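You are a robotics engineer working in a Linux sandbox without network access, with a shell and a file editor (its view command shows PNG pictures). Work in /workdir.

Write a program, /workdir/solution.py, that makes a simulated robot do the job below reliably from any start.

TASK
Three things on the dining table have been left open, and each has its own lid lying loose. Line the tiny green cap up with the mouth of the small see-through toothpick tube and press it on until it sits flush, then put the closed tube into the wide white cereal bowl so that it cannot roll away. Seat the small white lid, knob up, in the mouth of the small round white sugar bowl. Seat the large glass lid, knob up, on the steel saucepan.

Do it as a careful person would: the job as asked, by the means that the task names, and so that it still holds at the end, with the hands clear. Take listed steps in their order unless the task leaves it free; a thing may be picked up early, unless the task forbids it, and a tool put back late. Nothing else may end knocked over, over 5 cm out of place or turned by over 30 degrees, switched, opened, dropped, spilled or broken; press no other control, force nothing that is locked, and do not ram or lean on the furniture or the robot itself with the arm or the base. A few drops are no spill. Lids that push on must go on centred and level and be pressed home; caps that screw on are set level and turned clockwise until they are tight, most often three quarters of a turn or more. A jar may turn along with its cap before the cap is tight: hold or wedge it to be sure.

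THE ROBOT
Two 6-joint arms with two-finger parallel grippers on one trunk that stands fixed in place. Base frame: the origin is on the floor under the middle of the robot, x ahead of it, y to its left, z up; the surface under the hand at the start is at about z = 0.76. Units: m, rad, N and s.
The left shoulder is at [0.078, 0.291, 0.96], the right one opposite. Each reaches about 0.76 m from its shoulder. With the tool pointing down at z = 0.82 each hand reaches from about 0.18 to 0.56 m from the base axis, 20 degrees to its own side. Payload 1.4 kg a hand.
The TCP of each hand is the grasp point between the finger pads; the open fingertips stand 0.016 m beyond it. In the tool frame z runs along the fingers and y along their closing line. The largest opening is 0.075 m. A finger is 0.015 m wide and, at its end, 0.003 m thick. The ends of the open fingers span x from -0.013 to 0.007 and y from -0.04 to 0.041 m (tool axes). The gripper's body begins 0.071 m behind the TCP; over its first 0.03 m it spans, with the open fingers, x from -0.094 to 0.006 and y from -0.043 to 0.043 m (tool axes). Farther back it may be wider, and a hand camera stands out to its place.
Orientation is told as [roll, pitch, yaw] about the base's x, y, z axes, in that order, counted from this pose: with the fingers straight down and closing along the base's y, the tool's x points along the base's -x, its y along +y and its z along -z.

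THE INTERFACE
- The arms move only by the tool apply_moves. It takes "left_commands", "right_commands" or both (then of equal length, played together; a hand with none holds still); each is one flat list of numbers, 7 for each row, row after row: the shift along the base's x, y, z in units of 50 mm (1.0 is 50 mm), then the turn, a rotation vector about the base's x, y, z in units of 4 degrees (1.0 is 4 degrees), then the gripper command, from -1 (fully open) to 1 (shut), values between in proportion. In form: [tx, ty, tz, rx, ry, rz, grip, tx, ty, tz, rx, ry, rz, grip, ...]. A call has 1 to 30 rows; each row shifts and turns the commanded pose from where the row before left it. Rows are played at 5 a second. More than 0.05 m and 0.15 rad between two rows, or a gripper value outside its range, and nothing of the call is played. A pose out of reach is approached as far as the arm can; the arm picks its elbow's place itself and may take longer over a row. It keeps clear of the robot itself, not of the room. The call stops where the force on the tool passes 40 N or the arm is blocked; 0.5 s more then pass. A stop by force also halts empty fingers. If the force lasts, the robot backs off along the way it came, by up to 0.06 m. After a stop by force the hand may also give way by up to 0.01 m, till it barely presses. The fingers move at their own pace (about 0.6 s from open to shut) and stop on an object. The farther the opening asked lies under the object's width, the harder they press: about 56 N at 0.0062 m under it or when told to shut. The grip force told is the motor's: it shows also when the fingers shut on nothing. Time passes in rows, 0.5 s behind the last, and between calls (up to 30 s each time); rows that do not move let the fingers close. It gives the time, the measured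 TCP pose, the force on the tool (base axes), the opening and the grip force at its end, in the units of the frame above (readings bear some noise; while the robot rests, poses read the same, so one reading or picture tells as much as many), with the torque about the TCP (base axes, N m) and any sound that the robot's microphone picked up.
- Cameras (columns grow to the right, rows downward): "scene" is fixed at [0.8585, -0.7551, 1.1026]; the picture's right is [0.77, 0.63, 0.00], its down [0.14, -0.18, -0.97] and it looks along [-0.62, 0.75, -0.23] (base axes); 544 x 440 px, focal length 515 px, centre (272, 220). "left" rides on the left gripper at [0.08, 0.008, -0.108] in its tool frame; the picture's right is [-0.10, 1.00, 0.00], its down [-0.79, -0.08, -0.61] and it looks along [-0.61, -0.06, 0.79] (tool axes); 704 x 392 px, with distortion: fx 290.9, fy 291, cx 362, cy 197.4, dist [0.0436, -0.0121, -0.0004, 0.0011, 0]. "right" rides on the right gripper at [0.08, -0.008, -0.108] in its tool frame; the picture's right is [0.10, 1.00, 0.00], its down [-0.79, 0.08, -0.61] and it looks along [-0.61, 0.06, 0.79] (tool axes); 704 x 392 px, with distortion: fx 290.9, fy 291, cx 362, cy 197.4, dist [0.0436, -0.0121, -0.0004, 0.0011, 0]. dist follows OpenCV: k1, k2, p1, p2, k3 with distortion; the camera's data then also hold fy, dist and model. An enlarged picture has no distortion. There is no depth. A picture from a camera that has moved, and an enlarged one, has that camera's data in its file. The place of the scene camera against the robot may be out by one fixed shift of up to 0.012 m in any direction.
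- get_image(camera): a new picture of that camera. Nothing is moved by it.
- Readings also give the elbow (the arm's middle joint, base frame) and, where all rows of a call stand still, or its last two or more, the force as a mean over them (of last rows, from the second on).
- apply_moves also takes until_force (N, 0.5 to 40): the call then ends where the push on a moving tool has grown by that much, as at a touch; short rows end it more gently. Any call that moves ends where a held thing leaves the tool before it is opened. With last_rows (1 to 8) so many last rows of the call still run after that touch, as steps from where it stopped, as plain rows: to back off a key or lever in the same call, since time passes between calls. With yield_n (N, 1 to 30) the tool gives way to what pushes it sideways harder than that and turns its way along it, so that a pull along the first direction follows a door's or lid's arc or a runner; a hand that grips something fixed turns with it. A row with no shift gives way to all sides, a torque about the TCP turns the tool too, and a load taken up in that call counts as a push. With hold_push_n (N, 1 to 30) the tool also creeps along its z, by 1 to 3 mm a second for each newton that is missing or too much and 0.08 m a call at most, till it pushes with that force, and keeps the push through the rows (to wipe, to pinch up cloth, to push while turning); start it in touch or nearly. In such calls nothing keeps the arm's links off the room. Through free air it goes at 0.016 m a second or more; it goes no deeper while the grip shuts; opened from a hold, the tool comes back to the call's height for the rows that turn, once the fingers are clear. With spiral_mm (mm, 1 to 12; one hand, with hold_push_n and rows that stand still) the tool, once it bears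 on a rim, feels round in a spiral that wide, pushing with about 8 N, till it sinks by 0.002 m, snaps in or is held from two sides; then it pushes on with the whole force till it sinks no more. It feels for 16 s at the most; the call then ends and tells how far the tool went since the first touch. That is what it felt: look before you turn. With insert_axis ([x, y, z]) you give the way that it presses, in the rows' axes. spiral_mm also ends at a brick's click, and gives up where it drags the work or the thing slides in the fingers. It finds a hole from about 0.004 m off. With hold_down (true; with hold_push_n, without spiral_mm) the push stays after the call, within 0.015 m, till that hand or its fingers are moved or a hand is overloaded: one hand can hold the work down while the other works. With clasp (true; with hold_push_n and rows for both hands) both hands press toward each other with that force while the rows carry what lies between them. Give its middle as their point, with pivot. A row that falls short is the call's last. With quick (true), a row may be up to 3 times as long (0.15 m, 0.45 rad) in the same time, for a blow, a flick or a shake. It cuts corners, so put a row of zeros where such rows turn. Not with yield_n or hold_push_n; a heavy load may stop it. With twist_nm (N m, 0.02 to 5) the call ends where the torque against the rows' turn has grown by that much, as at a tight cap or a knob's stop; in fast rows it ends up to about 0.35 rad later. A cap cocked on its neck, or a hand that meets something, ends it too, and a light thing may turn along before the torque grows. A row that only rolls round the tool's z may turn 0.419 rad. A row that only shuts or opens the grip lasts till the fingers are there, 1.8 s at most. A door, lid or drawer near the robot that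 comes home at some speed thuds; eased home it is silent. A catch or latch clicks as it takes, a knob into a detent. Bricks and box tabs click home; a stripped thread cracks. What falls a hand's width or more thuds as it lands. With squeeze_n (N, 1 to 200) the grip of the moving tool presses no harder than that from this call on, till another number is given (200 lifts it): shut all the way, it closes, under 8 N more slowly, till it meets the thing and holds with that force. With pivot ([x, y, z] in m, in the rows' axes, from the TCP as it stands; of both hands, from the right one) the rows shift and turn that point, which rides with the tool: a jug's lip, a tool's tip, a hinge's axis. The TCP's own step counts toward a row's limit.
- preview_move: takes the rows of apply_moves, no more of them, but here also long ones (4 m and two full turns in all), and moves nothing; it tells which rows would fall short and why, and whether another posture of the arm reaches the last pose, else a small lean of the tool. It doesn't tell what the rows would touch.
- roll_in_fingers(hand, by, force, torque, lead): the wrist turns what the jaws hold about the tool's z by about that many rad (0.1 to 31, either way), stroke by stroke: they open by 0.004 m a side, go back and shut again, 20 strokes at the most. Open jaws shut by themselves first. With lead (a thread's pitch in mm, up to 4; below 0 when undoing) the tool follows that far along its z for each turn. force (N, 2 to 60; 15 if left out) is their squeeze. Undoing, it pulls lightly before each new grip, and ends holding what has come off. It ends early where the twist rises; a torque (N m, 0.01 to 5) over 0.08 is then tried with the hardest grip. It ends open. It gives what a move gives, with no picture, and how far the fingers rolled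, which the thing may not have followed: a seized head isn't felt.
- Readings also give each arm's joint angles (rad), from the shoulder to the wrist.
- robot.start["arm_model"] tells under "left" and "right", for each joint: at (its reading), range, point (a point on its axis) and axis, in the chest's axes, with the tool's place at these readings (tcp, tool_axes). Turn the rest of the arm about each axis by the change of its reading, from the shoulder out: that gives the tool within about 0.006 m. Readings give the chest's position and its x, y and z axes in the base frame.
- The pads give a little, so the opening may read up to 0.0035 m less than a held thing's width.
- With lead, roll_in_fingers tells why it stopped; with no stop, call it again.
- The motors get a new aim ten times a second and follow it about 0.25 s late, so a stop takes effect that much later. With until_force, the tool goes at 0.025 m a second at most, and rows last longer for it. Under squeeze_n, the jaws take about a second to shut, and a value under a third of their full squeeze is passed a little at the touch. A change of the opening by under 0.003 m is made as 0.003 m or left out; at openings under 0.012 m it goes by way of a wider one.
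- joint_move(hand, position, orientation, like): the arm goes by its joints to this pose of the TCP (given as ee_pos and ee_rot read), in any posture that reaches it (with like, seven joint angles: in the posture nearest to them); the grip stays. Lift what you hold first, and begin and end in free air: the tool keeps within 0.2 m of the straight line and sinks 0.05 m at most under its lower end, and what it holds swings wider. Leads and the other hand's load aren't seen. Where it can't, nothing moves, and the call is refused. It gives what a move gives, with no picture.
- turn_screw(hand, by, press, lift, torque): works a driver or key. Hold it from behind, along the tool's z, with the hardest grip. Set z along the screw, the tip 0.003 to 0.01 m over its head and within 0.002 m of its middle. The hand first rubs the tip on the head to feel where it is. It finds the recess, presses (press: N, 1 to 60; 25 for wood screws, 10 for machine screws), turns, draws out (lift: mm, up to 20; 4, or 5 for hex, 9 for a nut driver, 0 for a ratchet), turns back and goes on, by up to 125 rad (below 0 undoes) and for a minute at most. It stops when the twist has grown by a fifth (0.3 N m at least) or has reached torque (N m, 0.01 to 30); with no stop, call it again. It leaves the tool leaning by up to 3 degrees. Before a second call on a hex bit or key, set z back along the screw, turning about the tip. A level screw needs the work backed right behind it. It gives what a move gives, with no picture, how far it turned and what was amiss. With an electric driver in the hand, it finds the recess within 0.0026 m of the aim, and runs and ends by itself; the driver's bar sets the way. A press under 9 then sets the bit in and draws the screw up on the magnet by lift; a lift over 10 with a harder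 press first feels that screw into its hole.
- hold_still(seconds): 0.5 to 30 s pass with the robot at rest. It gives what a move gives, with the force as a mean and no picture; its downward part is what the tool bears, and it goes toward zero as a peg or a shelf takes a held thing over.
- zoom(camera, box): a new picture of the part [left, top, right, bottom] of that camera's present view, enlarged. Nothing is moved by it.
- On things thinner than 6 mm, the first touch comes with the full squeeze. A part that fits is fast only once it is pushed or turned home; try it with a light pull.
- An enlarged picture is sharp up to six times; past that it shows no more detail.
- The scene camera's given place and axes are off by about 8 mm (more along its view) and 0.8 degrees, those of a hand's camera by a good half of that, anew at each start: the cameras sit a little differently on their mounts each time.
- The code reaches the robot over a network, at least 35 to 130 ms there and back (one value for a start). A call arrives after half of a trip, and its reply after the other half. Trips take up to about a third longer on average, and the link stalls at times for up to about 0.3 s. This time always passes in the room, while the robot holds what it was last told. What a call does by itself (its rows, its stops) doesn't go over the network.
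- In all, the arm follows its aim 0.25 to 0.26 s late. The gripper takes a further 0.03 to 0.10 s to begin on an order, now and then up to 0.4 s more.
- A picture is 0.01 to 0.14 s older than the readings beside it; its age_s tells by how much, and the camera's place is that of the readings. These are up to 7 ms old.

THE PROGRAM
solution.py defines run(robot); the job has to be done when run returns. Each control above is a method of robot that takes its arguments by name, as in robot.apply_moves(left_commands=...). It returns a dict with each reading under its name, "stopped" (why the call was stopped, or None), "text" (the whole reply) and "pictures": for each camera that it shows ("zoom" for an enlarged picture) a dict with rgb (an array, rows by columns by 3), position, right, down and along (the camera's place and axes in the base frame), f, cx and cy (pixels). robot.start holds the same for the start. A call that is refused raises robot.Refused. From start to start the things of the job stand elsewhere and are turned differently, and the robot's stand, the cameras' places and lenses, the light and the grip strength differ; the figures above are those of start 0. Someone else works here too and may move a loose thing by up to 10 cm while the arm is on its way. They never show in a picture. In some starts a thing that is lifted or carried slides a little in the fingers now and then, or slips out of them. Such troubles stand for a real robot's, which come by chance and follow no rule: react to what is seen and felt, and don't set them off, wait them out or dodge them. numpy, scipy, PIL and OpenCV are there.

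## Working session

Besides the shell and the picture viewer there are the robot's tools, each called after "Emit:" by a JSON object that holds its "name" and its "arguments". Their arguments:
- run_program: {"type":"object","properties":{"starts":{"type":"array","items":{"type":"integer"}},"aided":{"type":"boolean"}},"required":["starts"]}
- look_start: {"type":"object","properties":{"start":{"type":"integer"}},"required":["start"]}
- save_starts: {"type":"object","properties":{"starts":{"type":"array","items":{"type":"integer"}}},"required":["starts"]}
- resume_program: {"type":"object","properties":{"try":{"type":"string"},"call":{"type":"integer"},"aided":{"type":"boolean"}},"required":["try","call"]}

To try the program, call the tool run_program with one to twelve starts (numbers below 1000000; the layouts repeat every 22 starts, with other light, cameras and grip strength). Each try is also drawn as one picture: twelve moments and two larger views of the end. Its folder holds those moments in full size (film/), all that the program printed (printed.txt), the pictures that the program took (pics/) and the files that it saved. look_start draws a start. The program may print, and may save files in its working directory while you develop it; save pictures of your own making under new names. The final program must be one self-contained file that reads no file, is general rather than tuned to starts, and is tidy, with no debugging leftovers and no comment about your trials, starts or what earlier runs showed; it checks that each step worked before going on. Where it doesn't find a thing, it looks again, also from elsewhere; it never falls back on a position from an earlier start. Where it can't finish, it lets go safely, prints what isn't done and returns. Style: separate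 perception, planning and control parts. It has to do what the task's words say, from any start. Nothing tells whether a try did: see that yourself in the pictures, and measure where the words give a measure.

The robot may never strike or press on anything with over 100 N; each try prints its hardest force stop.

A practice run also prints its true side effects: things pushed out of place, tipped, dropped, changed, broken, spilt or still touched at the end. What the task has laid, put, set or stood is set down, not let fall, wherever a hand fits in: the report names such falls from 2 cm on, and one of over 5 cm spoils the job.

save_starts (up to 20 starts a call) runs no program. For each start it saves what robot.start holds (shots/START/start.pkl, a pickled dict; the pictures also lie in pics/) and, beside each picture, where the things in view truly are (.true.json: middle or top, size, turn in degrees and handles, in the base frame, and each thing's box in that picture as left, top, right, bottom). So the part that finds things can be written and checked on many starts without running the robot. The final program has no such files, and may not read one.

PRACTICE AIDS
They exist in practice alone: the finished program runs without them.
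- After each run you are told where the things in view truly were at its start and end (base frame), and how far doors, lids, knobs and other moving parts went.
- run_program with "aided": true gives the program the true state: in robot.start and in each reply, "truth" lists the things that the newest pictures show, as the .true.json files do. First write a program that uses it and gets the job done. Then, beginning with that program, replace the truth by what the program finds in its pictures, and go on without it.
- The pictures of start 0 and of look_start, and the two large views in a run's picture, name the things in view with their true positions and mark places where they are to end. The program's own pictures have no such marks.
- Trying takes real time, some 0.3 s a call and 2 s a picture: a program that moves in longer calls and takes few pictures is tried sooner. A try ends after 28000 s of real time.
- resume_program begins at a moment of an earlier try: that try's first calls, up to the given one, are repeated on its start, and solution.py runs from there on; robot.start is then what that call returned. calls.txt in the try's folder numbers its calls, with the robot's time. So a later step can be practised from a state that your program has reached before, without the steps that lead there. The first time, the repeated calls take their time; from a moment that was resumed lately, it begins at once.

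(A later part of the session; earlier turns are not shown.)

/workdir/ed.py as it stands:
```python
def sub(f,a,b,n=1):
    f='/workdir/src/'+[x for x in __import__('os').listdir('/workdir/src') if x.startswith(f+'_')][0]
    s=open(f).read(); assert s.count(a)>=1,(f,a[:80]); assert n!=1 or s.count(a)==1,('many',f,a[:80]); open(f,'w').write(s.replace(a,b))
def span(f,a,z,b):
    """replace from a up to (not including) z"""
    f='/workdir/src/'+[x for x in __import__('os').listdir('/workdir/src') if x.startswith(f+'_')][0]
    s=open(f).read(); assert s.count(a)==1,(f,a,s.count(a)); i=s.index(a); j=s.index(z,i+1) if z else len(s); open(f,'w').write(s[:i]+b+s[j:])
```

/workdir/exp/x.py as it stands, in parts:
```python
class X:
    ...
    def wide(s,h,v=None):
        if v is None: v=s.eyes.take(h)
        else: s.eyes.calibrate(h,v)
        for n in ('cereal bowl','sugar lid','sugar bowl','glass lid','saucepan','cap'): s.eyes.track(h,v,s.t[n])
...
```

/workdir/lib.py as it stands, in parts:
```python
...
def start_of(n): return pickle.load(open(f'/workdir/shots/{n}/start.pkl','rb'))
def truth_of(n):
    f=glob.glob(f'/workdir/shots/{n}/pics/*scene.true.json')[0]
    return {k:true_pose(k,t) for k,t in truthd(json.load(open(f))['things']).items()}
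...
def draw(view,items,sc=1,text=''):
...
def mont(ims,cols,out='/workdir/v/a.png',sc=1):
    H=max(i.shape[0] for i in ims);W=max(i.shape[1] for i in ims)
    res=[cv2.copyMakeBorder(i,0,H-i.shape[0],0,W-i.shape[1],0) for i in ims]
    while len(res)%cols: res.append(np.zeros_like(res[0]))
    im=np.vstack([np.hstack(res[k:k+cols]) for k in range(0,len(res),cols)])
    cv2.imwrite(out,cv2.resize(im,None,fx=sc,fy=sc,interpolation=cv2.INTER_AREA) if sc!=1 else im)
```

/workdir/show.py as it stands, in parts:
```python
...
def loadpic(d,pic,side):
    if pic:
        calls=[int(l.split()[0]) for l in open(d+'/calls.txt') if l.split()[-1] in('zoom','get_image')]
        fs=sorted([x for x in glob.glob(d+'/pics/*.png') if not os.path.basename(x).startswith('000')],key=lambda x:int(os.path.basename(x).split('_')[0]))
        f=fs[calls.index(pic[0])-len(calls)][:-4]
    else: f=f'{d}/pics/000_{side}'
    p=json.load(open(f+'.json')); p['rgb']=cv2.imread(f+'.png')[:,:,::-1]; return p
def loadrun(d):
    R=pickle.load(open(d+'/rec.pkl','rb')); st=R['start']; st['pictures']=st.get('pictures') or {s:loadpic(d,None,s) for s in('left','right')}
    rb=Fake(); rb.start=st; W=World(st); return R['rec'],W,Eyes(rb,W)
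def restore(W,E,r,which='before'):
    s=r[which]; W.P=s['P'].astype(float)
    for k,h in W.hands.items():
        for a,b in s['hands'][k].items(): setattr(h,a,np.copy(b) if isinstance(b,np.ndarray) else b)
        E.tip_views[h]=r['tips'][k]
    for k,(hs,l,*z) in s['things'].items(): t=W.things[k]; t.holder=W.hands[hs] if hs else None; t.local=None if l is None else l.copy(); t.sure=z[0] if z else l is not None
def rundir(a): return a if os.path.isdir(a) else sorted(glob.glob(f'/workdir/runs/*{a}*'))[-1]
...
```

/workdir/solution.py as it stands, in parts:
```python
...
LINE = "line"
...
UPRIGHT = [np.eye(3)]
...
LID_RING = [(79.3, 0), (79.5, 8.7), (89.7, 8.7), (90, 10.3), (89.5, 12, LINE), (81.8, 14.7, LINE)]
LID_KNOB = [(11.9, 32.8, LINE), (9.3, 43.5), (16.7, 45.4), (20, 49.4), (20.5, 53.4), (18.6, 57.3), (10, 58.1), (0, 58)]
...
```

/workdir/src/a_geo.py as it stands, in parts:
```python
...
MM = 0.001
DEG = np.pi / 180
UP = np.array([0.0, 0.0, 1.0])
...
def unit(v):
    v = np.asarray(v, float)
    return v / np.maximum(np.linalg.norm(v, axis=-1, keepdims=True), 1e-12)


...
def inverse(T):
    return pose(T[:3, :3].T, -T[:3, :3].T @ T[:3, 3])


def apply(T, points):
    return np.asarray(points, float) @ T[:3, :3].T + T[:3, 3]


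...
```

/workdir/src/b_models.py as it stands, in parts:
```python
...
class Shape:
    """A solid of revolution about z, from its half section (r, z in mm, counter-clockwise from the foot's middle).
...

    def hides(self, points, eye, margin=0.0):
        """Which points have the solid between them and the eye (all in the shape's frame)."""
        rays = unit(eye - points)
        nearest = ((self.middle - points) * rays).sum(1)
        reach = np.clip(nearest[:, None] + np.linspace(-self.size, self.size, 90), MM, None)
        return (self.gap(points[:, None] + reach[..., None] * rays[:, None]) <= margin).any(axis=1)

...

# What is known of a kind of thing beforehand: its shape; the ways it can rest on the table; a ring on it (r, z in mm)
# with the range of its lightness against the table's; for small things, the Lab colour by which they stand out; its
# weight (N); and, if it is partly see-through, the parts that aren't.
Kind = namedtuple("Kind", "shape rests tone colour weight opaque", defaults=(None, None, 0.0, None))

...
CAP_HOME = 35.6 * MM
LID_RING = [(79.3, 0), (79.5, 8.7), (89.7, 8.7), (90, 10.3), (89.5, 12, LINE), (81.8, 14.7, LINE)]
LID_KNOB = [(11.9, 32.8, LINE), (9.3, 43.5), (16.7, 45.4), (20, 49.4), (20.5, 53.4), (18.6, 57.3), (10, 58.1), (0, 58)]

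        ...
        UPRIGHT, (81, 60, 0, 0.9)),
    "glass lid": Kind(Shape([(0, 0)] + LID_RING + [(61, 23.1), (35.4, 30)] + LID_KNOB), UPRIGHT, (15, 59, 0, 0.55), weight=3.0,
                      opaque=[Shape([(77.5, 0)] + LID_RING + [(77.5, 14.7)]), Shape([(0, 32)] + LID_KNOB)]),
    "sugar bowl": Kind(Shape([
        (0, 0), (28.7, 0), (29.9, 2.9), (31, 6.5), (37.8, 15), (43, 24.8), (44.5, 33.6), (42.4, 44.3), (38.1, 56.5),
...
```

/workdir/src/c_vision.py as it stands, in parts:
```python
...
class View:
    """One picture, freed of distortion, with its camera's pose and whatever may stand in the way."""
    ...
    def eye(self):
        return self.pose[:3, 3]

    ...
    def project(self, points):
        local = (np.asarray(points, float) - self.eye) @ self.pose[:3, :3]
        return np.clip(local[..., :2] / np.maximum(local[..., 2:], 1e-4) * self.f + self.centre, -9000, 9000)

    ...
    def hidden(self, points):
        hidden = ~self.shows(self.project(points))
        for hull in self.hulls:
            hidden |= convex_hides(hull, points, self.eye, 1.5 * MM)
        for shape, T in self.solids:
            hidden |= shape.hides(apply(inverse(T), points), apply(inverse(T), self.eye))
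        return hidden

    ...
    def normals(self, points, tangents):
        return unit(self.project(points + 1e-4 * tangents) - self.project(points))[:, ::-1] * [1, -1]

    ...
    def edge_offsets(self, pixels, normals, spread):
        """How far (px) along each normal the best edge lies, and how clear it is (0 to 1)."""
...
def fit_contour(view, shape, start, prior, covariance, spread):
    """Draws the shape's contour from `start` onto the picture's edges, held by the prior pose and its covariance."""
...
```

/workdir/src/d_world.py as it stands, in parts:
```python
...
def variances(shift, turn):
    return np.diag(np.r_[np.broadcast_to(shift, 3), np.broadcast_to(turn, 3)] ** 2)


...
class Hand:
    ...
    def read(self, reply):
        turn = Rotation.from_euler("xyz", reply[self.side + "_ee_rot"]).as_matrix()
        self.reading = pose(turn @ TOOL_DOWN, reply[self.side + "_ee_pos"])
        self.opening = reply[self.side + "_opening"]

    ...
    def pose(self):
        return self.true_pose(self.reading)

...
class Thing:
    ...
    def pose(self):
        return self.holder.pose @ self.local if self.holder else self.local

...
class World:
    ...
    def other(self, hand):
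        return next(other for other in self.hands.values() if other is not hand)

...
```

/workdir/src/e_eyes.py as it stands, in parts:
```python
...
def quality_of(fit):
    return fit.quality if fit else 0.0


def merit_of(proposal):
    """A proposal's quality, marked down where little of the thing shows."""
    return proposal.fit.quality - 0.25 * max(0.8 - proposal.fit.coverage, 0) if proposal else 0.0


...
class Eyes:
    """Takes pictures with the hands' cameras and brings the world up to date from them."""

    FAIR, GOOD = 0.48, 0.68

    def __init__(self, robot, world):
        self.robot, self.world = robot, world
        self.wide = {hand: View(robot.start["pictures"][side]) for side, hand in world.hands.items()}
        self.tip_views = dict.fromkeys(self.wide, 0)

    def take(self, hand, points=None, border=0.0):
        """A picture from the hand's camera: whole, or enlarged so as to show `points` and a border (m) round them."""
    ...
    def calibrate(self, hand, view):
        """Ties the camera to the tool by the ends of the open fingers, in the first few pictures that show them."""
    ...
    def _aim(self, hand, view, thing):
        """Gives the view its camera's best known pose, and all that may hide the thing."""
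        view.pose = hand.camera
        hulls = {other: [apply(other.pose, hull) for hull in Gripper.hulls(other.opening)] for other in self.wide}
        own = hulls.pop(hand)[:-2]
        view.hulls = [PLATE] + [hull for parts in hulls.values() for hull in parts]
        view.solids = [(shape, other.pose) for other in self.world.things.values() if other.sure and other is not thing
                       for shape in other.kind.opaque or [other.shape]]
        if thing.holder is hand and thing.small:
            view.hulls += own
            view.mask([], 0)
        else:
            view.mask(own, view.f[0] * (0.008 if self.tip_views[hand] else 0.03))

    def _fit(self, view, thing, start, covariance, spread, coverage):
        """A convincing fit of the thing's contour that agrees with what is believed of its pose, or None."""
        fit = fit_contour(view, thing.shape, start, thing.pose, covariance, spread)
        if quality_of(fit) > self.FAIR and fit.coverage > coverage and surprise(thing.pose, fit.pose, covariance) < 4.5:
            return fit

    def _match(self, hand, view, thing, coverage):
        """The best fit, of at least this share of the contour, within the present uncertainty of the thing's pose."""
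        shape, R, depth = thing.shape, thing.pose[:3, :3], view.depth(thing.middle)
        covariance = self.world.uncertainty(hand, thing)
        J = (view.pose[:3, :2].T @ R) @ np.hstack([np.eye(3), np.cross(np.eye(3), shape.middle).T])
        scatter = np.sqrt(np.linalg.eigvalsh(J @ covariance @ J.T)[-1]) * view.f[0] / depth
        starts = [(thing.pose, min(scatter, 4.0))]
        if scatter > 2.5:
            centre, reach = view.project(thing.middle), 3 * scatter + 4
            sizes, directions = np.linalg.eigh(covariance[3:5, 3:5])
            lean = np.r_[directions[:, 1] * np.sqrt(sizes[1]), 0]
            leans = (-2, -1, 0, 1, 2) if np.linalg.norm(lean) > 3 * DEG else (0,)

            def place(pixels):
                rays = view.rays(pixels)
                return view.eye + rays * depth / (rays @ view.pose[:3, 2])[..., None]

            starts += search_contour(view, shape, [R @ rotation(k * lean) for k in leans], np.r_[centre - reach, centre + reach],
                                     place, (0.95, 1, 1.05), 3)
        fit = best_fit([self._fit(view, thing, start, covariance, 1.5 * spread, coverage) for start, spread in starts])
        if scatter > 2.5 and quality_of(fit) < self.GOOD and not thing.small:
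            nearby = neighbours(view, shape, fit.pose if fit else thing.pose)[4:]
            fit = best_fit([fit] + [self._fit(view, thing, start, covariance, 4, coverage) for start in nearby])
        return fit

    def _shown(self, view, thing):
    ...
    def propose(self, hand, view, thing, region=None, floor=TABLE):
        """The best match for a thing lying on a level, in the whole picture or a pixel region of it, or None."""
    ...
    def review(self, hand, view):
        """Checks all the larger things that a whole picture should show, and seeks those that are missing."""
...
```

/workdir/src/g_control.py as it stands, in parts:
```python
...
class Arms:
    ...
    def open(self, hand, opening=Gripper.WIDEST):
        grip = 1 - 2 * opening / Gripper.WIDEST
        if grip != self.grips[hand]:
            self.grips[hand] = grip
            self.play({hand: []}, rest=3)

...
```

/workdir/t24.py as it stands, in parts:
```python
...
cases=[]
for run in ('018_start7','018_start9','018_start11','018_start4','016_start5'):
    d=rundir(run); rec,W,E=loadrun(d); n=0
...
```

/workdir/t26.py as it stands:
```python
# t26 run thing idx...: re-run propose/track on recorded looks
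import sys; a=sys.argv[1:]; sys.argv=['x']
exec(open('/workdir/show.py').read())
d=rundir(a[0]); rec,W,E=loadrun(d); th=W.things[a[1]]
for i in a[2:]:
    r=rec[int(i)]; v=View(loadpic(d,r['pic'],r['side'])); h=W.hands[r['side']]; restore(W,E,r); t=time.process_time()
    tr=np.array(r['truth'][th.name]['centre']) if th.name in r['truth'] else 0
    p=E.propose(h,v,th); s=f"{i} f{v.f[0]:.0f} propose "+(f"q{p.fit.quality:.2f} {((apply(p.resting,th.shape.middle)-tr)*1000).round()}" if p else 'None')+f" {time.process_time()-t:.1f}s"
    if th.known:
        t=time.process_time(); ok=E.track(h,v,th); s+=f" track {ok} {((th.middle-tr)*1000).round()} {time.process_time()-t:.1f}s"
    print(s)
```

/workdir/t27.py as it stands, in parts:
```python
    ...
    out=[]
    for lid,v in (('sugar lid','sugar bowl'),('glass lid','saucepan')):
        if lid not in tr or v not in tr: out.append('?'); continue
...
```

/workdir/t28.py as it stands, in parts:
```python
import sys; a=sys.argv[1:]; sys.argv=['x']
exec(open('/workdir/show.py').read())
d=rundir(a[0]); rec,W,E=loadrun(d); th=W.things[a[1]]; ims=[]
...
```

View /workdir/v/a.png

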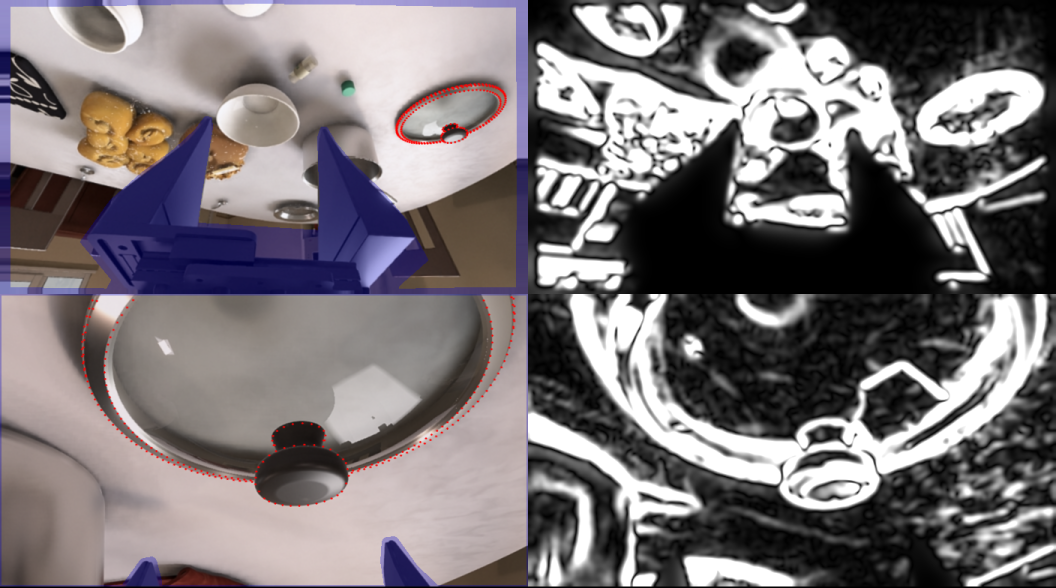

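```bash
cd /workdir && python3 - <<'EOF'
exec(open('/workdir/ed.py').read())
sub('b','''with the range of its lightness against the table's; for small things, the Lab colour by which they stand out; its
# weight (N); and, if it is partly see-through, the parts that aren't.
Kind = namedtuple("Kind", "shape rests tone colour weight opaque", defaults=(None, None, 0.0, None))''','''with the range of its lightness against the table's; for small things, the Lab colour by which they stand out; and
# its weight (N).
Kind = namedtuple("Kind", "shape rests tone colour weight", defaults=(None, None, 0.0))''')
sub('b','''# What is known of a kind''','''class GlassShape(Shape):
    """A see-through solid, of which only some parts show or hide anything."""

    def __init__(self, section, *parts):
        super().__init__(section)
        self.parts = [Shape(part) for part in parts]

    def hides(self, points, eye):
        return np.any([part.hides(points, eye) for part in self.parts], axis=0)

    def contour(self, eye, count):
        lines = []
        for part in self.parts:
            points, tangents = part.contour(eye, count * (part.radius / self.radius) ** 0.5)
            seen = ~np.any([other.hides(points, eye) for other in self.parts if other is not part], axis=0)
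            lines.append((points[seen], tangents[seen]))
        return map(np.vstack, zip(*lines))


# What is known of a kind''')
sub('b','    def hides(self, points, eye, margin=0.0):','    def hides(self, points, eye):')
sub('b','rays[:, None]) <= margin).any(axis=1)','rays[:, None]) == 0).any(axis=1)')
span('b','    "glass lid": Kind(','    "sugar bowl": Kind','''    "glass lid": Kind(GlassShape([(0, 0)] + LID_RING + [(61, 23.1), (35.4, 30)] + LID_KNOB,
                                 [(78.5, 0)] + LID_RING + [(79, 9), (77.5, 0, LINE), (78.5, 0)], [(0, 32.8)] + LID_KNOB),
                      UPRIGHT, (19.8, 56.5, 0, 0.55), weight=3.0),
''')
sub('e','''        view.solids = [(shape, other.pose) for other in self.world.things.values() if other.sure and other is not thing
                       for shape in other.kind.opaque or [other.shape]]
''','''        view.solids = [(other.shape, other.pose) for other in self.world.things.values() if other.sure and other is not thing]
''')
sub('e','''        """A convincing fit of the thing's contour that agrees with what is believed of its pose, or None."""''','''        """A fit of the thing's contour that agrees with what is believed of its pose, or None."""''')
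sub('e','if quality_of(fit) > self.FAIR and fit.coverage > coverage','if quality_of(fit) > self.POOR and fit.coverage > coverage')
sub('e','FAIR, GOOD = 0.48, 0.68','POOR, FAIR, GOOD = 0.36, 0.48, 0.68')
sub('e','''for start in nearby])
        return fit
''','''for start in nearby])
        return fit if quality_of(fit) > self.FAIR else None
''')
EOF
cat > t29.py <<'EOF'
import sys; sys.argv=['x']
exec(open('/workdir/show.py').read())
cases=[]
for run in ('018_start7','018_start9','018_start11','018_start6','016_start5','018_start10','018_start12','018_start14'):
    d=rundir(run); rec,W,E=loadrun(d); n=0
    for i,r in enumerate(rec):
        if r['thing']=='glass lid' and r['kind']=='track' and r['ok'] and r['fit'][1]>0.7 and i%3==0:
            p=loadpic(d,r['pic'],r['side'])
            if p['f']<400 or n>3: continue
            v=View(p); restore(W,E,r,'after'); th=W.things['glass lid']; E._aim(W.hands[r['side']],v,th); v.solids=[]
            cases.append((v,v.pose@r['fit'][0])); n+=1
print(len(cases))
a=np.arange(0,360,4)*DEG; out=np.column_stack([np.cos(a),np.sin(a),0*a]); rs=np.arange(72,84,1.); 
print('    ',rs)
for z in range(-2,17,2):
    row=[]
    for r in rs:
        q=[]
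        for v,T in cases:
            P=out*r*MM+UP*z*MM; far=(P@unit(apply(inverse(T),v.eye)*[1,1,0]))<0.3*r*MM; X=apply(T,P[far]); ok=~v.hidden(X); X=X[ok]
            if len(X)<5: continue
            o,c=v.edge_offsets(v.project(X),v.normals(X,np.cross(UP,out[far][ok])@T[:3,:3].T),1.5); q+=list(c*np.exp(-0.5*(o/1.0)**2))
        row.append(np.mean(q))
    print(f'{z:3d} ',(np.array(row)*100).round().astype(int))
EOF
python3 t29.py
```

```text
26
     [72. 73. 74. 75. 76. 77. 78. 79. 80. 81. 82. 83.]
 -2  [19 20 20 20 20 20 20 22 24 27 26 24]
  0  [20 19 20 21 23 24 22 19 20 45 40 27]
  2  [21 22 21 21 23 29 39 46 17 14 17 19]
  4  [25 30 32 29 26 23 23 19 19 18 19 19]
  6  [23 24 23 22 22 21 18 18 18 19 21 23]
  8  [21 20 20 20 19 18 18 19 20 24 29 31]
 10  [19 20 19 19 20 20 19 20 38 42 42 41]
 12  [18 20 23 24 27 31 38 52 42 39 42 34]
 14  [25 26 34 37 36 42 42 38 44 15 42 52]
 16  [32 30 35 41 40 35 36 41 49 42 25 28]
```

```bash
cd /workdir && cat > t30.py <<'EOF'
import sys; sys.argv=['x']
exec(open('/workdir/show.py').read())
from multiprocessing import Pool
cases=[]
for run in ('018_start7','018_start9','018_start11','018_start6','016_start5','018_start10','018_start12','018_start14','018_start8'):
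    d=rundir(run); rec,W,E=loadrun(d); got=[]
    for i,r in enumerate(rec):
        if r['thing']=='glass lid' and r['kind']=='track' and r['ok'] and r['fit'][1]>0.66:
            T=r['fit'][0]; eye=inverse(T)[:3,3]; key=(np.hypot(*eye[:2]),eye[2])
            if any(np.hypot(key[0]-k[0],key[1]-k[1])<0.04 for k in got): continue
            p=loadpic(d,r['pic'],r['side'])
            if p['f']<400 and np.linalg.norm(eye)>0.36: continue
            v=View(p); restore(W,E,r,'after'); th=W.things['glass lid']; E._aim(W.hands[r['side']],v,th); v.solids=[]; v.hulls=[]
            cases.append((v,v.pose@T)); got.append(key)
print(len(cases))
def shape(p):
    ring=[(79.3,p[1]),(79.5,p[7]),(p[6],p[7]),(p[4],p[5],LINE),(p[2],p[3],LINE)]
    return GlassShape([(0,0)]+ring+[(61,23.1),(35.4,30)]+LID_KNOB,[(p[0]+.4,p[1])]+ring+[(p[8],p[9],LINE),(p[0],p[1],LINE),(p[0]+.4,p[1])],[(0,32.8)]+LID_KNOB)
def score(p):
    s=shape(p); return np.mean([quality_of(fit_contour(v,s,T,T,variances(4*MM,2*DEG),2.5)) for v,T in cases])
p=np.array([78.3,2,81.8,14.7,89.5,12,89.9,9.3,79,12]); best=score(p); print(best)
with Pool(2) as P:
  for step in (1,1,.5):
    for d in list(np.eye(10))+[np.array([0,1,0,1,0,1,0,1,0,1.]),np.array([1,0,1,0,1,0,1,0,1,0.])*.5]:
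        c=[p+step*d,p-step*d]; s=P.map(score,c)
        if max(s)>best+0.001: best=max(s); p=c[int(np.argmax(s))]
    print(p,round(best,3),flush=True)
s=shape(p); ims=[]
for v,T in (cases[0],cases[3]): ims.append(draw(v,[(s,fit_contour(v,s,T,T,variances(4*MM,2*DEG),2.5).pose)]))
mont(ims,2,sc=0.9)
EOF
timeout 570 python3 t30.py
```

```text
26
0.6911808178796336
[78.8  2.  81.3 14.7 89.  12.  88.4 10.3 78.5 11. ] 0.706
[78.8  2.  81.3 14.7 89.  12.  88.4 10.3 78.5 11. ] 0.706
[79.05  1.5  81.55 14.7  89.25 12.   88.65 10.3  78.75 11.5 ] 0.712
```

View /workdir/v/a.png

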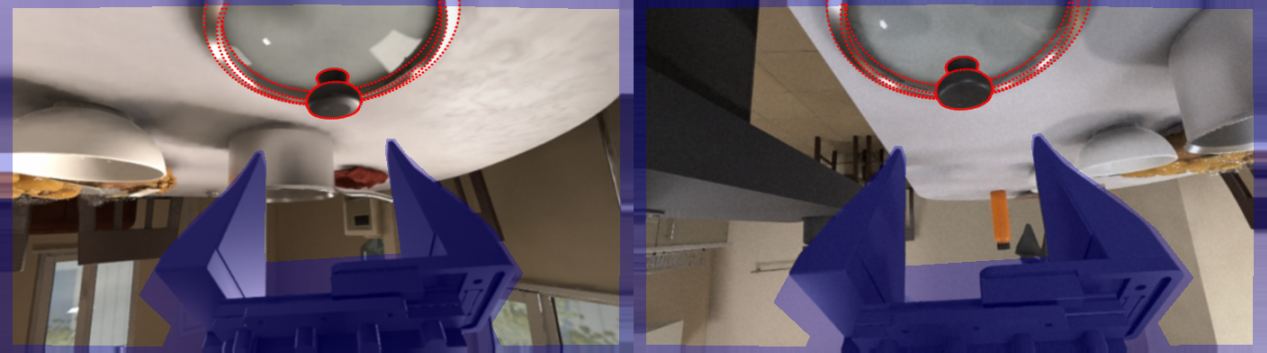

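```bash
cd /workdir && python3 - <<'EOF'
exec(open('/workdir/ed.py').read())
span('b','LID_RING = ','LID_KNOB =','''LID_RING = [(79.6, 1.5), (79.6, 9.8), (89, 10.2), (89.3, 12, LINE), (81.6, 14.7, LINE)]
''')
sub('b','[(78.5, 0)] + LID_RING + [(79, 9), (77.5, 0, LINE), (78.5, 0)]','[(79.3, 1.5)] + LID_RING + [(79, 11.5), (79, 1.5, LINE), (79.3, 1.5)]')
EOF
python3 t26.py 018_start4 "glass lid" 28 36 46 135 137 142 186 196 202
cat > t31.py <<'EOF'
# review of the start pictures on saved starts: what is found, and false finds
exec(open('/workdir/lib.py').read())
from multiprocessing import Pool
class F: pass
def one(n):
    st=start_of(n); W=World(st); rb=F(); rb.start=st; E=Eyes(rb,W); tr=truth_of(n); t=time.process_time()
    for h,v in E.wide.items(): E.calibrate(h,v); E.review(h,v)
    out=''
    for k,th in W.things.items():
        if th.sure and k in tr:
            e=np.linalg.norm((th.pose[:3,3]-tr[k][:3,3])[:2]); out+=k[0]+k.split()[-1][0]+(f'!{e*1000:.0f}' if e>0.045 else '')+' '
    return f'{n}: {out}{time.process_time()-t:.0f}s'
with Pool(2) as P: print(' | '.join(P.map(one,sorted(int(x) for x in os.listdir('shots')))))
EOF
timeout 500 python3 t31.py
```

```text
28 f291 propose q0.73 [4. 5. 0.] 6.0s
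36 f291 propose None 1.2s
46 f291 propose q0.73 [2. 0. 0.] 3.3s
135 f291 propose q0.72 [2. 7. 0.] 3.8s track True [ 0. -0. -0.] 3.1s
137 f609 propose q0.72 [1. 6. 0.] 3.8s track False [ -0. -18.   0.] 5.2s
142 f291 propose q0.74 [4. 7. 0.] 4.5s track True [ 2.  1. -0.] 5.1s
186 f291 propose q0.72 [2. 3. 0.] 4.8s track True [ 1. -1. -0.] 0.5s
196 f291 propose q0.75 [-3. -7.  0.] 3.8s track True [ -1. -12.  -0.] 2.1s
202 f618 propose q0.69 [-1.  1.  0.] 3.9s track False [ -2. -18.  -0.] 5.4s
0: cb gl sb sl 18s | 1: ss gl sl 20s | 2: cb gl sb sl 17s | 3: cb!400 ss sl 16s | 4: cb!389 sb sl 14s | 5: cb!358 ss sb sl 21s | 6: cb ss gl sb sl 16s | 7: cb ss gl sl 17s | 8: cb!397 ss sl 18s | 9: ss gl sl 18s | 10: cb gl sl 13s | 11: gl sb sl 20s | 12: cb ss gl sl 18s | 13: cb ss gl sb sl 18s | 14: cb gl sb sl 16s | 15: cb ss gl sb sl 16s | 16: cb ss gl sb sl 16s | 17: cb gl sb sl 16s | 18: cb!97 gl sl 25s | 19: cb!435 ss sb sl 21s | 20: cb gl sl 15s | 21: cb gl sb sl 15s | 22: cb ss gl sb sl 17s | 23: ss gl sl 24s | 24: cb!349 sb sl 22s | 25: cb ss gl sl 16s | 26: cb gl sb sl 18s | 27: ss gl sl 21s | 28: cb ss gl sb sl 22s | 29: cb ss gl sl 15s | 30: gl sl 25s | 31: cb ss!46 gl sl 21s | 32: cb gl sl 16s | 33: ss gl sl 19s | 34: cb ss gl sl 19s | 35: cb ss gl sb sl 20s | 36: cb gl sl 16s | 37: cb!440 ss sl 14s | 38: cb gl sl 16s | 39: cb ss gl sb sl 13s
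```

```bash
cd /workdir && cat > t32.py <<'EOF'
exec(open('/workdir/lib.py').read())
class F: pass
ims=[]
for n in map(int,sys.argv[1:]):
    st=start_of(n); W=World(st); rb=F(); rb.start=st; E=Eyes(rb,W); tr=truth_of(n)
    for h,v in E.wide.items():
        E.calibrate(h,v); out=[]
        for k in ('cereal bowl','glass lid','saucepan','sugar bowl','sugar lid'):
            p=E.propose(h,v,W.things[k])
            if p and merit_of(p)>0.5:
                e=np.linalg.norm((p.resting[:3,3]-tr[k][:3,3])[:2]) if k in tr else -1; out.append(f'{k} q{p.fit.quality:.2f} c{p.fit.coverage:.2f} e{e*1000:.0f}')
                if e>0.08: ims.append(draw(v,[(p.thing.shape,p.fit.pose)],1,f'{n} {k}'))
        print(n,h.side,out)
mont(ims[:6],3,sc=0.6)
EOF
python3 t32.py 3 5 18 37
```

```text
3 left ['cereal bowl q0.68 c0.89 e397', 'sugar lid q0.84 c0.45 e21']
3 right ['cereal bowl q0.80 c0.48 e75', 'sugar lid q0.61 c1.00 e51']
5 left ['cereal bowl q0.72 c0.96 e347', 'glass lid q0.65 c0.99 e19', 'sugar bowl q0.72 c0.57 e76', 'sugar lid q0.82 c1.00 e46']
5 right ['saucepan q0.71 c0.84 e55', 'sugar lid q0.57 c0.62 e261']
18 left ['cereal bowl q0.60 c0.92 e419', 'glass lid q0.62 c0.92 e13', 'sugar lid q0.81 c1.00 e29']
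18 right ['cereal bowl q0.72 c0.66 e101', 'saucepan q0.61 c0.48 e124']
37 left ['cereal bowl q0.80 c0.74 e454', 'glass lid q0.75 c0.84 e15', 'saucepan q0.73 c0.49 e18', 'sugar lid q0.83 c1.00 e15']
37 right ['cereal bowl q0.80 c0.44 e25', 'saucepan q0.65 c0.43 e29', 'sugar lid q0.81 c1.00 e22']
```

View /workdir/v/a.png

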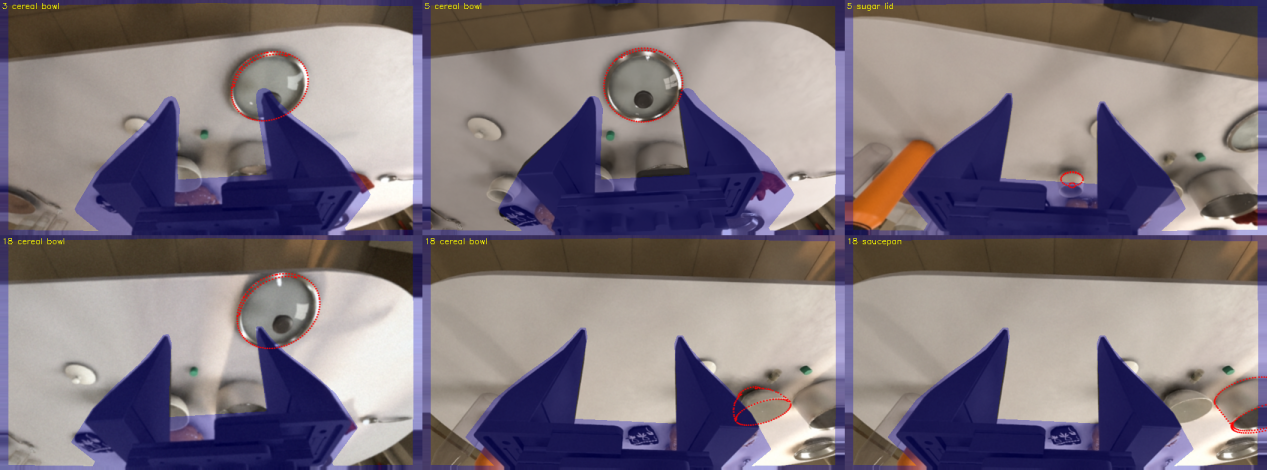

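```bash
cd /workdir && wc -l src/*.py && cat src/b_models.py
```

```text
   128 src/a_geo.py
   264 src/b_models.py
   226 src/c_vision.py
   236 src/d_world.py
   251 src/e_eyes.py
   272 src/f_plan.py
   162 src/g_control.py
    86 src/geo.py
   449 src/h_job.py
   136 src/vis0.py
  2210 total
# ---------------------------------------------------------------------------------------------------------------------
# Models of the things and of the robot
# ---------------------------------------------------------------------------------------------------------------------

TABLE = 0.76
PLATE = np.array(list(itertools.product((-0.13, 0.16), (-0.45, 0.45), (0.78, 0.858))))  # on which the arms stand
VESSEL_FLOOR = 7.5 * MM
VESSELS = ("cereal bowl", "sugar bowl", "saucepan")
LINE = "line"


class Shape:
    """A solid of revolution about z, from its half section (r, z in mm, counter-clockwise from the foot's middle).
    Corners marked LINE show from every side; the others show only in the outline."""

    GRID = 0.5 * MM

    def __init__(self, section):
        self.rz = np.array([corner[:2] for corner in section], float) * MM
        self.lines = np.array([len(corner) > 2 for corner in section])
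        self.radius, self.height = self.rz.max(axis=0)
        self.size = np.hypot(self.radius, self.height / 2)
        self.middle = np.array([0, 0, self.height / 2])
        self.step = np.diff(self.rz, axis=0)
        self.normal = unit(self.step[:, ::-1] * [1, -1])
        self.border = 0.04
        cells = np.ceil(np.array([self.height + 2 * self.border, self.radius + self.border]) / self.GRID).astype(int)
        free = np.ones(cells, np.uint8)
        cv2.fillPoly(free, [np.round((self.rz + [0, self.border]) / self.GRID * 16).astype(np.int32)], 0, shift=4)
        self.gaps = cv2.distanceTransform(free, cv2.DIST_L2, 5) * self.GRID

    def gap(self, points):
        """Distance of points (in the shape's frame) from the solid: 0 inside, and at most about `border`."""
        column = np.hypot(points[..., 0], points[..., 1]) / self.GRID + 0.5
        row = (points[..., 2] + self.border) / self.GRID + 0.5
        rows, columns = self.gaps.shape
        return self.gaps[np.clip(row, 0, rows - 1).astype(int), np.minimum(column, columns - 1).astype(int)]

    def hides(self, points, eye):
        """Which points have the solid between them and the eye (all in the shape's frame)."""
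        rays = unit(eye - points)
        nearest = ((self.middle - points) * rays).sum(1)
        reach = np.clip(nearest[:, None] + np.linspace(-self.size, self.size, 90), MM, None)
        return (self.gap(points[:, None] + reach[..., None] * rays[:, None]) == 0).any(axis=1)

    def resting_height(self, R):
        """How high the middle is when the shape lies on a flat top, turned by R."""
        return np.max(self.rz[:, 0] * np.hypot(R[0, 2], R[1, 2]) + (self.middle[2] - self.rz[:, 1]) * R[2, 2])

    def surface(self, spacing=0.012):
        """Points spread over the solid's corners."""
        rings = [(r, z, np.linspace(0, 2 * np.pi, int(2 * np.pi * r / spacing) + 1, endpoint=False)) for r, z in self.rz]
        return np.vstack([np.column_stack([r * np.cos(a), r * np.sin(a), np.full(len(a), z)]) for r, z, a in rings])

    def contour(self, eye, count):
        """Points and tangents of the lines seen from `eye`, about `count` to the widest ring (in the shape's frame)."""
        spacing = 2 * np.pi * self.radius / count
        level = ((self.normal * self.rz[:-1]).sum(1) - self.normal[:, 1] * eye[2]) / (np.hypot(eye[0], eye[1]) + 1e-9)
        parts = []
        for i in range(1, len(self.rz) - 1):
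            n = max(8, int(2 * np.pi * self.rz[i, 0] / spacing))
            theta = (np.arange(n) + 0.5) * 2 * np.pi / n
            before, after = (self.normal[k, 0] * np.cos(theta) > level[k] for k in (i - 1, i))
            convex = self.step[i - 1, 0] * self.step[i, 1] > self.step[i - 1, 1] * self.step[i, 0]
            theta = theta[before | after if self.lines[i] else (before != after) & convex]
            parts.append(np.column_stack([np.full(len(theta), i), theta, np.zeros(len(theta))]))
        for i in np.nonzero(np.abs(level) < np.abs(self.normal[:, 0]))[0]:
            n = int(round(np.linalg.norm(self.step[i]) / spacing))
            for theta in np.arccos(level[i] / self.normal[i, 0]) * np.array([1, -1]):
                parts.append(np.column_stack([i + (np.arange(n) + 0.5) / max(n, 1), np.full(n, theta), np.ones(n)]))
        place, theta, flank = np.vstack(parts).T
        i, flank, theta = place.astype(int), flank[:, None] > 0, theta + heading_of(eye)
        out = np.column_stack([np.cos(theta), np.sin(theta), np.zeros(len(theta))])

        def spatial(rz):
            return rz[:, :1] * out + rz[:, 1:] * UP

        points = spatial(self.rz[i] + (place - i)[:, None] * self.step[i])
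        tangents = np.where(flank, unit(spatial(self.step[i])), np.cross(UP, out))
        outward = spatial(np.where(flank, self.normal[i], unit(self.normal[i] + self.normal[i - 1])))
        seen = ~self.hides(points + 3 * self.GRID * outward, eye)
        return points[seen], tangents[seen]


class GlassShape(Shape):
    """A see-through solid, of which only some parts show or hide anything."""

    def __init__(self, section, *parts):
        super().__init__(section)
        self.parts = [Shape(part) for part in parts]

    def hides(self, points, eye):
        return np.any([part.hides(points, eye) for part in self.parts], axis=0)

    def contour(self, eye, count):
        lines = []
        for part in self.parts:
            points, tangents = part.contour(eye, count * (part.radius / self.radius) ** 0.5)
            seen = ~np.any([other.hides(points, eye) for other in self.parts if other is not part], axis=0)
            lines.append((points[seen], tangents[seen]))
        return map(np.vstack, zip(*lines))


# What is known of a kind of thing beforehand: its shape; the ways it can rest on the table; a ring on it (r, z in mm)
# with the range of its lightness against the table's; for small things, the Lab colour by which they stand out; and
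# its weight (N).
Kind = namedtuple("Kind", "shape rests tone colour weight", defaults=(None, None, 0.0))

UPRIGHT = [np.eye(3)]
LYING = [along_axis(np.zeros(3), level_direction(heading * DEG))[:3, :3] for heading in range(0, 360, 15)]
GREEN, BEIGE = np.array([0, -0.2, 0]), np.array([0, 0, 0.4])
TUBE_BODY = [(0, 0), (10.55, 0, LINE), (10.55, 15.1), (10.9, 15.15, LINE), (10.9, 34.35, LINE), (10.55, 34.4),
             (10.55, 35.4)]
CAP_HOME = 35.6 * MM
LID_RING = [(79.6, 1.5), (79.6, 9.8), (89, 10.2), (89.3, 12, LINE), (81.6, 14.7, LINE)]
LID_KNOB = [(11.9, 32.8, LINE), (9.3, 43.5), (16.7, 45.4), (20, 49.4), (20.5, 53.4), (18.6, 57.3), (10, 58.1), (0, 58)]

KINDS = {
    "cereal bowl": Kind(Shape([
        (0, 0), (33.5, 0), (33.8, 6.2), (45.2, 13.5), (57.5, 25), (67.5, 40.8), (73, 56.8), (74.4, 66.2), (73.7, 68.1),
        (72.6, 68.2), (71.5, 67), (69.6, 57), (63.7, 42), (53.7, 27.2), (41.8, 16.2), (25, 8), (0, 7.3)]),
        UPRIGHT, (62, 42, 0.55, 9)),
    "saucepan": Kind(Shape([
        (0, 0), (79, 0), (84.2, 3.7), (84.6, 12.4), (84.4, 84.3), (88.8, 88.1), (89, 89.5), (88.7, 90.2, LINE),
        (83.4, 85.3, LINE), (82.5, 8.2), (76, 4), (0, 4)]),
        UPRIGHT, (81, 60, 0, 0.9)),
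    "glass lid": Kind(GlassShape([(0, 0)] + LID_RING + [(61, 23.1), (35.4, 30)] + LID_KNOB,
                                 [(79.3, 1.5)] + LID_RING + [(79, 11.5), (79, 1.5, LINE), (79.3, 1.5)], [(0, 32.8)] + LID_KNOB),
                      UPRIGHT, (19.8, 56.5, 0, 0.55), weight=3.0),
    "sugar bowl": Kind(Shape([
        (0, 0), (28.7, 0), (29.9, 2.9), (31, 6.5), (37.8, 15), (43, 24.8), (44.5, 33.6), (42.4, 44.3), (38.1, 56.5),
        (37.7, 59), (39, 61.5), (38.6, 63.8), (37.1, 65), (35.5, 64.6), (34.5, 62.4), (34.8, 57.2), (40.9, 34.2),
        (27.9, 10.1), (0, 8.1)]),
        UPRIGHT, (43, 47, 0.55, 9)),
    "sugar lid": Kind(Shape([
        (0, 0), (33, 0), (33.2, 7.1), (38.6, 7.1), (39, 8.7), (38.1, 10.1), (29.9, 14.1), (19.9, 17.9), (7.9, 20.6),
        (5.2, 23.3), (5.3, 26.1), (8.9, 27.8), (9.8, 30.9), (8.6, 34.2), (5.4, 35.9), (0, 36.1)]),
        UPRIGHT, (25, 17.5, 0.65, 9), weight=0.7),
    "cap": Kind(Shape([(0, 16), (9.1, 16), (9.1, 0, LINE), (11.2, 0, LINE), (11.2, 17.05), (10.65, 17.75, LINE), (0, 17.75)]),
                UPRIGHT + [TOOL_DOWN] + LYING, colour=GREEN),
    "tube": Kind(Shape(TUBE_BODY + [(9.05, 35.4, LINE), (9.05, 49.5, LINE), (7.75, 49.5, LINE), (7.75, 36), (0, 36)]),
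                 LYING + UPRIGHT + [TOOL_DOWN], colour=BEIGE),
    "closed tube": Kind(Shape(TUBE_BODY + [(11.2, 35.6, LINE), (11.2, 52.65), (10.65, 53.35, LINE), (0, 53.35)]),
                        LYING + UPRIGHT + [TOOL_DOWN], colour=GREEN),
}


class Gripper:
    """The hand's parts as convex hulls in the tool frame."""

    # Levels of a finger: z, its near and far edge in x, and its thickness (mm).
    FINGER = [(16, 5.5, -2, 3), (0, 6, -11, 5), (-20, 6, -23, 11), (-38, 6, -39, 19), (-54, 6, -64, 24),
              (-71, 6, -94, 24)]
    BLOCKS = [((-94, 6), (-45, 45), (-101, -71)), ((-8, 6), (-38, 38), (-71, -62)), ((-78, -10), (-36, 36), (-205, -101)),
              ((-10, 98), (-24, 24), (-126, -94))]
    WIDEST = 0.075

    @staticmethod
    def tips(opening):
        """The fingers' ends as the hand's own camera sees them."""
        return np.array([[5.4 * MM, side * (opening / 2 + 1.8 * MM), 16 * MM] for side in (-1, 1)])

    @classmethod
    def fingers(cls, opening):
        return [np.array([[x * MM, side * (opening / 2 + y * MM), z * MM]
                          for z, near, far, thickness in levels for x in (near, far) for y in (0, thickness)])
                for side in (1, -1) for levels in zip(cls.FINGER, cls.FINGER[1:])]

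    @classmethod
    def hulls(cls, opening):
        return cls.fingers(opening) + [np.array(list(itertools.product(*block))) * MM for block in cls.BLOCKS]

    @classmethod
    def surface(cls, opening):
        """Points along the edges of all parts."""
        return cls._surface(round(opening, 3))

    @classmethod
    @functools.lru_cache
    def _surface(cls, opening):
        points = np.vstack([a + np.linspace(0, 1, 5)[:, None] * (b - a)
                            for hull in cls.hulls(opening) for a, b in itertools.combinations(hull, 2)])
        return points[np.unique(np.round(points / 0.005), axis=0, return_index=True)[1]]

    @classmethod
    def gap(cls, points, opening):
        """About how far points in the tool frame lie off the hand; negative inside it."""
        planes = [ConvexHull(hull).equations for hull in cls.hulls(opening)]
        return np.min([(points @ hull[:, :3].T + hull[:, 3]).max(axis=-1) for hull in planes], axis=0)


class Kinematics:
    """One arm's joints, with the link sizes read from the robot's own arm model."""

    MOVING = [0, 1, 3, 4, 5, 6]

    def __init__(self, model, chest):
        self.points = np.array(model["point"])[self.MOVING] + chest
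        self.axes = unit(np.array(model["axis"])[self.MOVING])
        self.home = np.array(model["at"])[self.MOVING]
        self.limits = np.array(model["range"])[self.MOVING]
        base, shoulder, elbow, pitch, swing, _ = self.points
        self.base, self.height = base[:2], shoulder[2]
        self.offset = np.linalg.norm(shoulder[:2] - self.base)
        self.signs = np.sign(self.axes[[0, 5], 2] * [1, -np.array(model["tool_axes"])[2, 2]])
        self.upper, self.fore = np.linalg.norm(elbow - shoulder), np.linalg.norm(pitch - elbow)
        self.crank = self.home[2] - angle_between(elbow - shoulder, pitch - elbow)
        wrist = swing + self.axes[4] * ((pitch - swing) @ self.axes[4])
        self.link = np.linalg.norm(wrist - pitch)
        self.home_tool = pose(np.array(model["tool_axes"]).T, model["tcp"] + chest)
        self.wrist = apply(inverse(self.home_tool), wrist)

    def chain(self, q):
        """The hand's motion from the model's posture to the joint angles q, and each joint's twist there."""
        motion, twists = np.eye(4), []
        for point, axis, angle in zip(self.points, self.axes, q - self.home):
            point, axis = apply(motion, point), motion[:3, :3] @ axis
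            twists.append(np.r_[np.cross(point, axis), axis])
            motion = turned(motion, rotation(axis * angle), point)
        return motion, np.array(twists).T

    def tool(self, q):
        return self.chain(q)[0] @ self.home_tool

    def within_reach(self, T):
        """The tool pose T or, where the arm can't get there, the one at which its joints come to their ends."""
        q = self.joints(T)[0]
        bent = q + np.array([0, -0.5, 1, -0.5, 0, 0]) * max(self.crank + 0.1 - q[2], 0)
        kept = np.clip(bent, self.limits[:, 0] + 0.025, self.limits[:, 1] - 0.025)
        return T if np.array_equal(kept, q) else self.tool(kept)

    def sweep(self, start, goal, count=12):
        """Tool poses from `start` to `goal` as the joints turn evenly."""
        first, last = (np.clip(self.joints(T)[0], *self.limits.T) for T in (start, goal))
        return [self.tool(q) for q in np.linspace(first, last, count + 1)[1:-1]] + [goal]

    def joints(self, T):
        """Joint angles for tool poses (one or a stack), and how much farther the arm could stretch (m)."""
        x, y, z, position = (T[..., :3, k] for k in range(4))
        wrist = position + T[..., :3, :3] @ self.wrist
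        radial = wrist[..., :2] - self.base
        out = unit(radial)
        pitch = np.arctan2((z[..., :2] * out).sum(-1), z[..., 2]) % (2 * np.pi)
        swing = np.arcsin(np.clip(z[..., 1] * out[..., 0] - z[..., 0] * out[..., 1], -1, 1))
        normal = np.concatenate([-np.cos(pitch)[..., None] * out, np.sin(pitch)[..., None]], axis=-1)
        roll = np.arctan2((y * normal).sum(-1), -(x * normal).sum(-1))
        r = np.linalg.norm(radial, axis=-1) - self.offset - self.link * np.sin(pitch)
        h = wrist[..., 2] - self.height - self.link * np.cos(pitch)
        span = np.hypot(r, h)
        bend = np.arccos(np.clip((span ** 2 - self.upper ** 2 - self.fore ** 2) / (2 * self.upper * self.fore), -1, 1))
        shoulder = np.arctan2(r, h) - np.arctan2(self.fore * np.sin(bend), self.upper + self.fore * np.cos(bend))
        elbow = bend + self.crank
        q = [np.arctan2(out[..., 1], out[..., 0]) * self.signs[0], shoulder, elbow, pitch - shoulder - elbow,
             np.pi / 2 - swing * self.signs[0], -roll * self.signs[1]]
        return np.stack(q, axis=-1), self.upper + self.fore - span

    def margin(self, T, offsets):
        """How far (rad) the nearest joint is from its stop or the elbow from full stretch; negative out of reach."""
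        q, spare = self.joints(T)
        q = q - offsets
        room = np.minimum(q - self.limits[:, 0], self.limits[:, 1] - q).min(axis=-1) - 0.08
        return np.minimum(room, q[..., 2] - self.crank - 0.2) + 10 * np.minimum(spare, 0)
```

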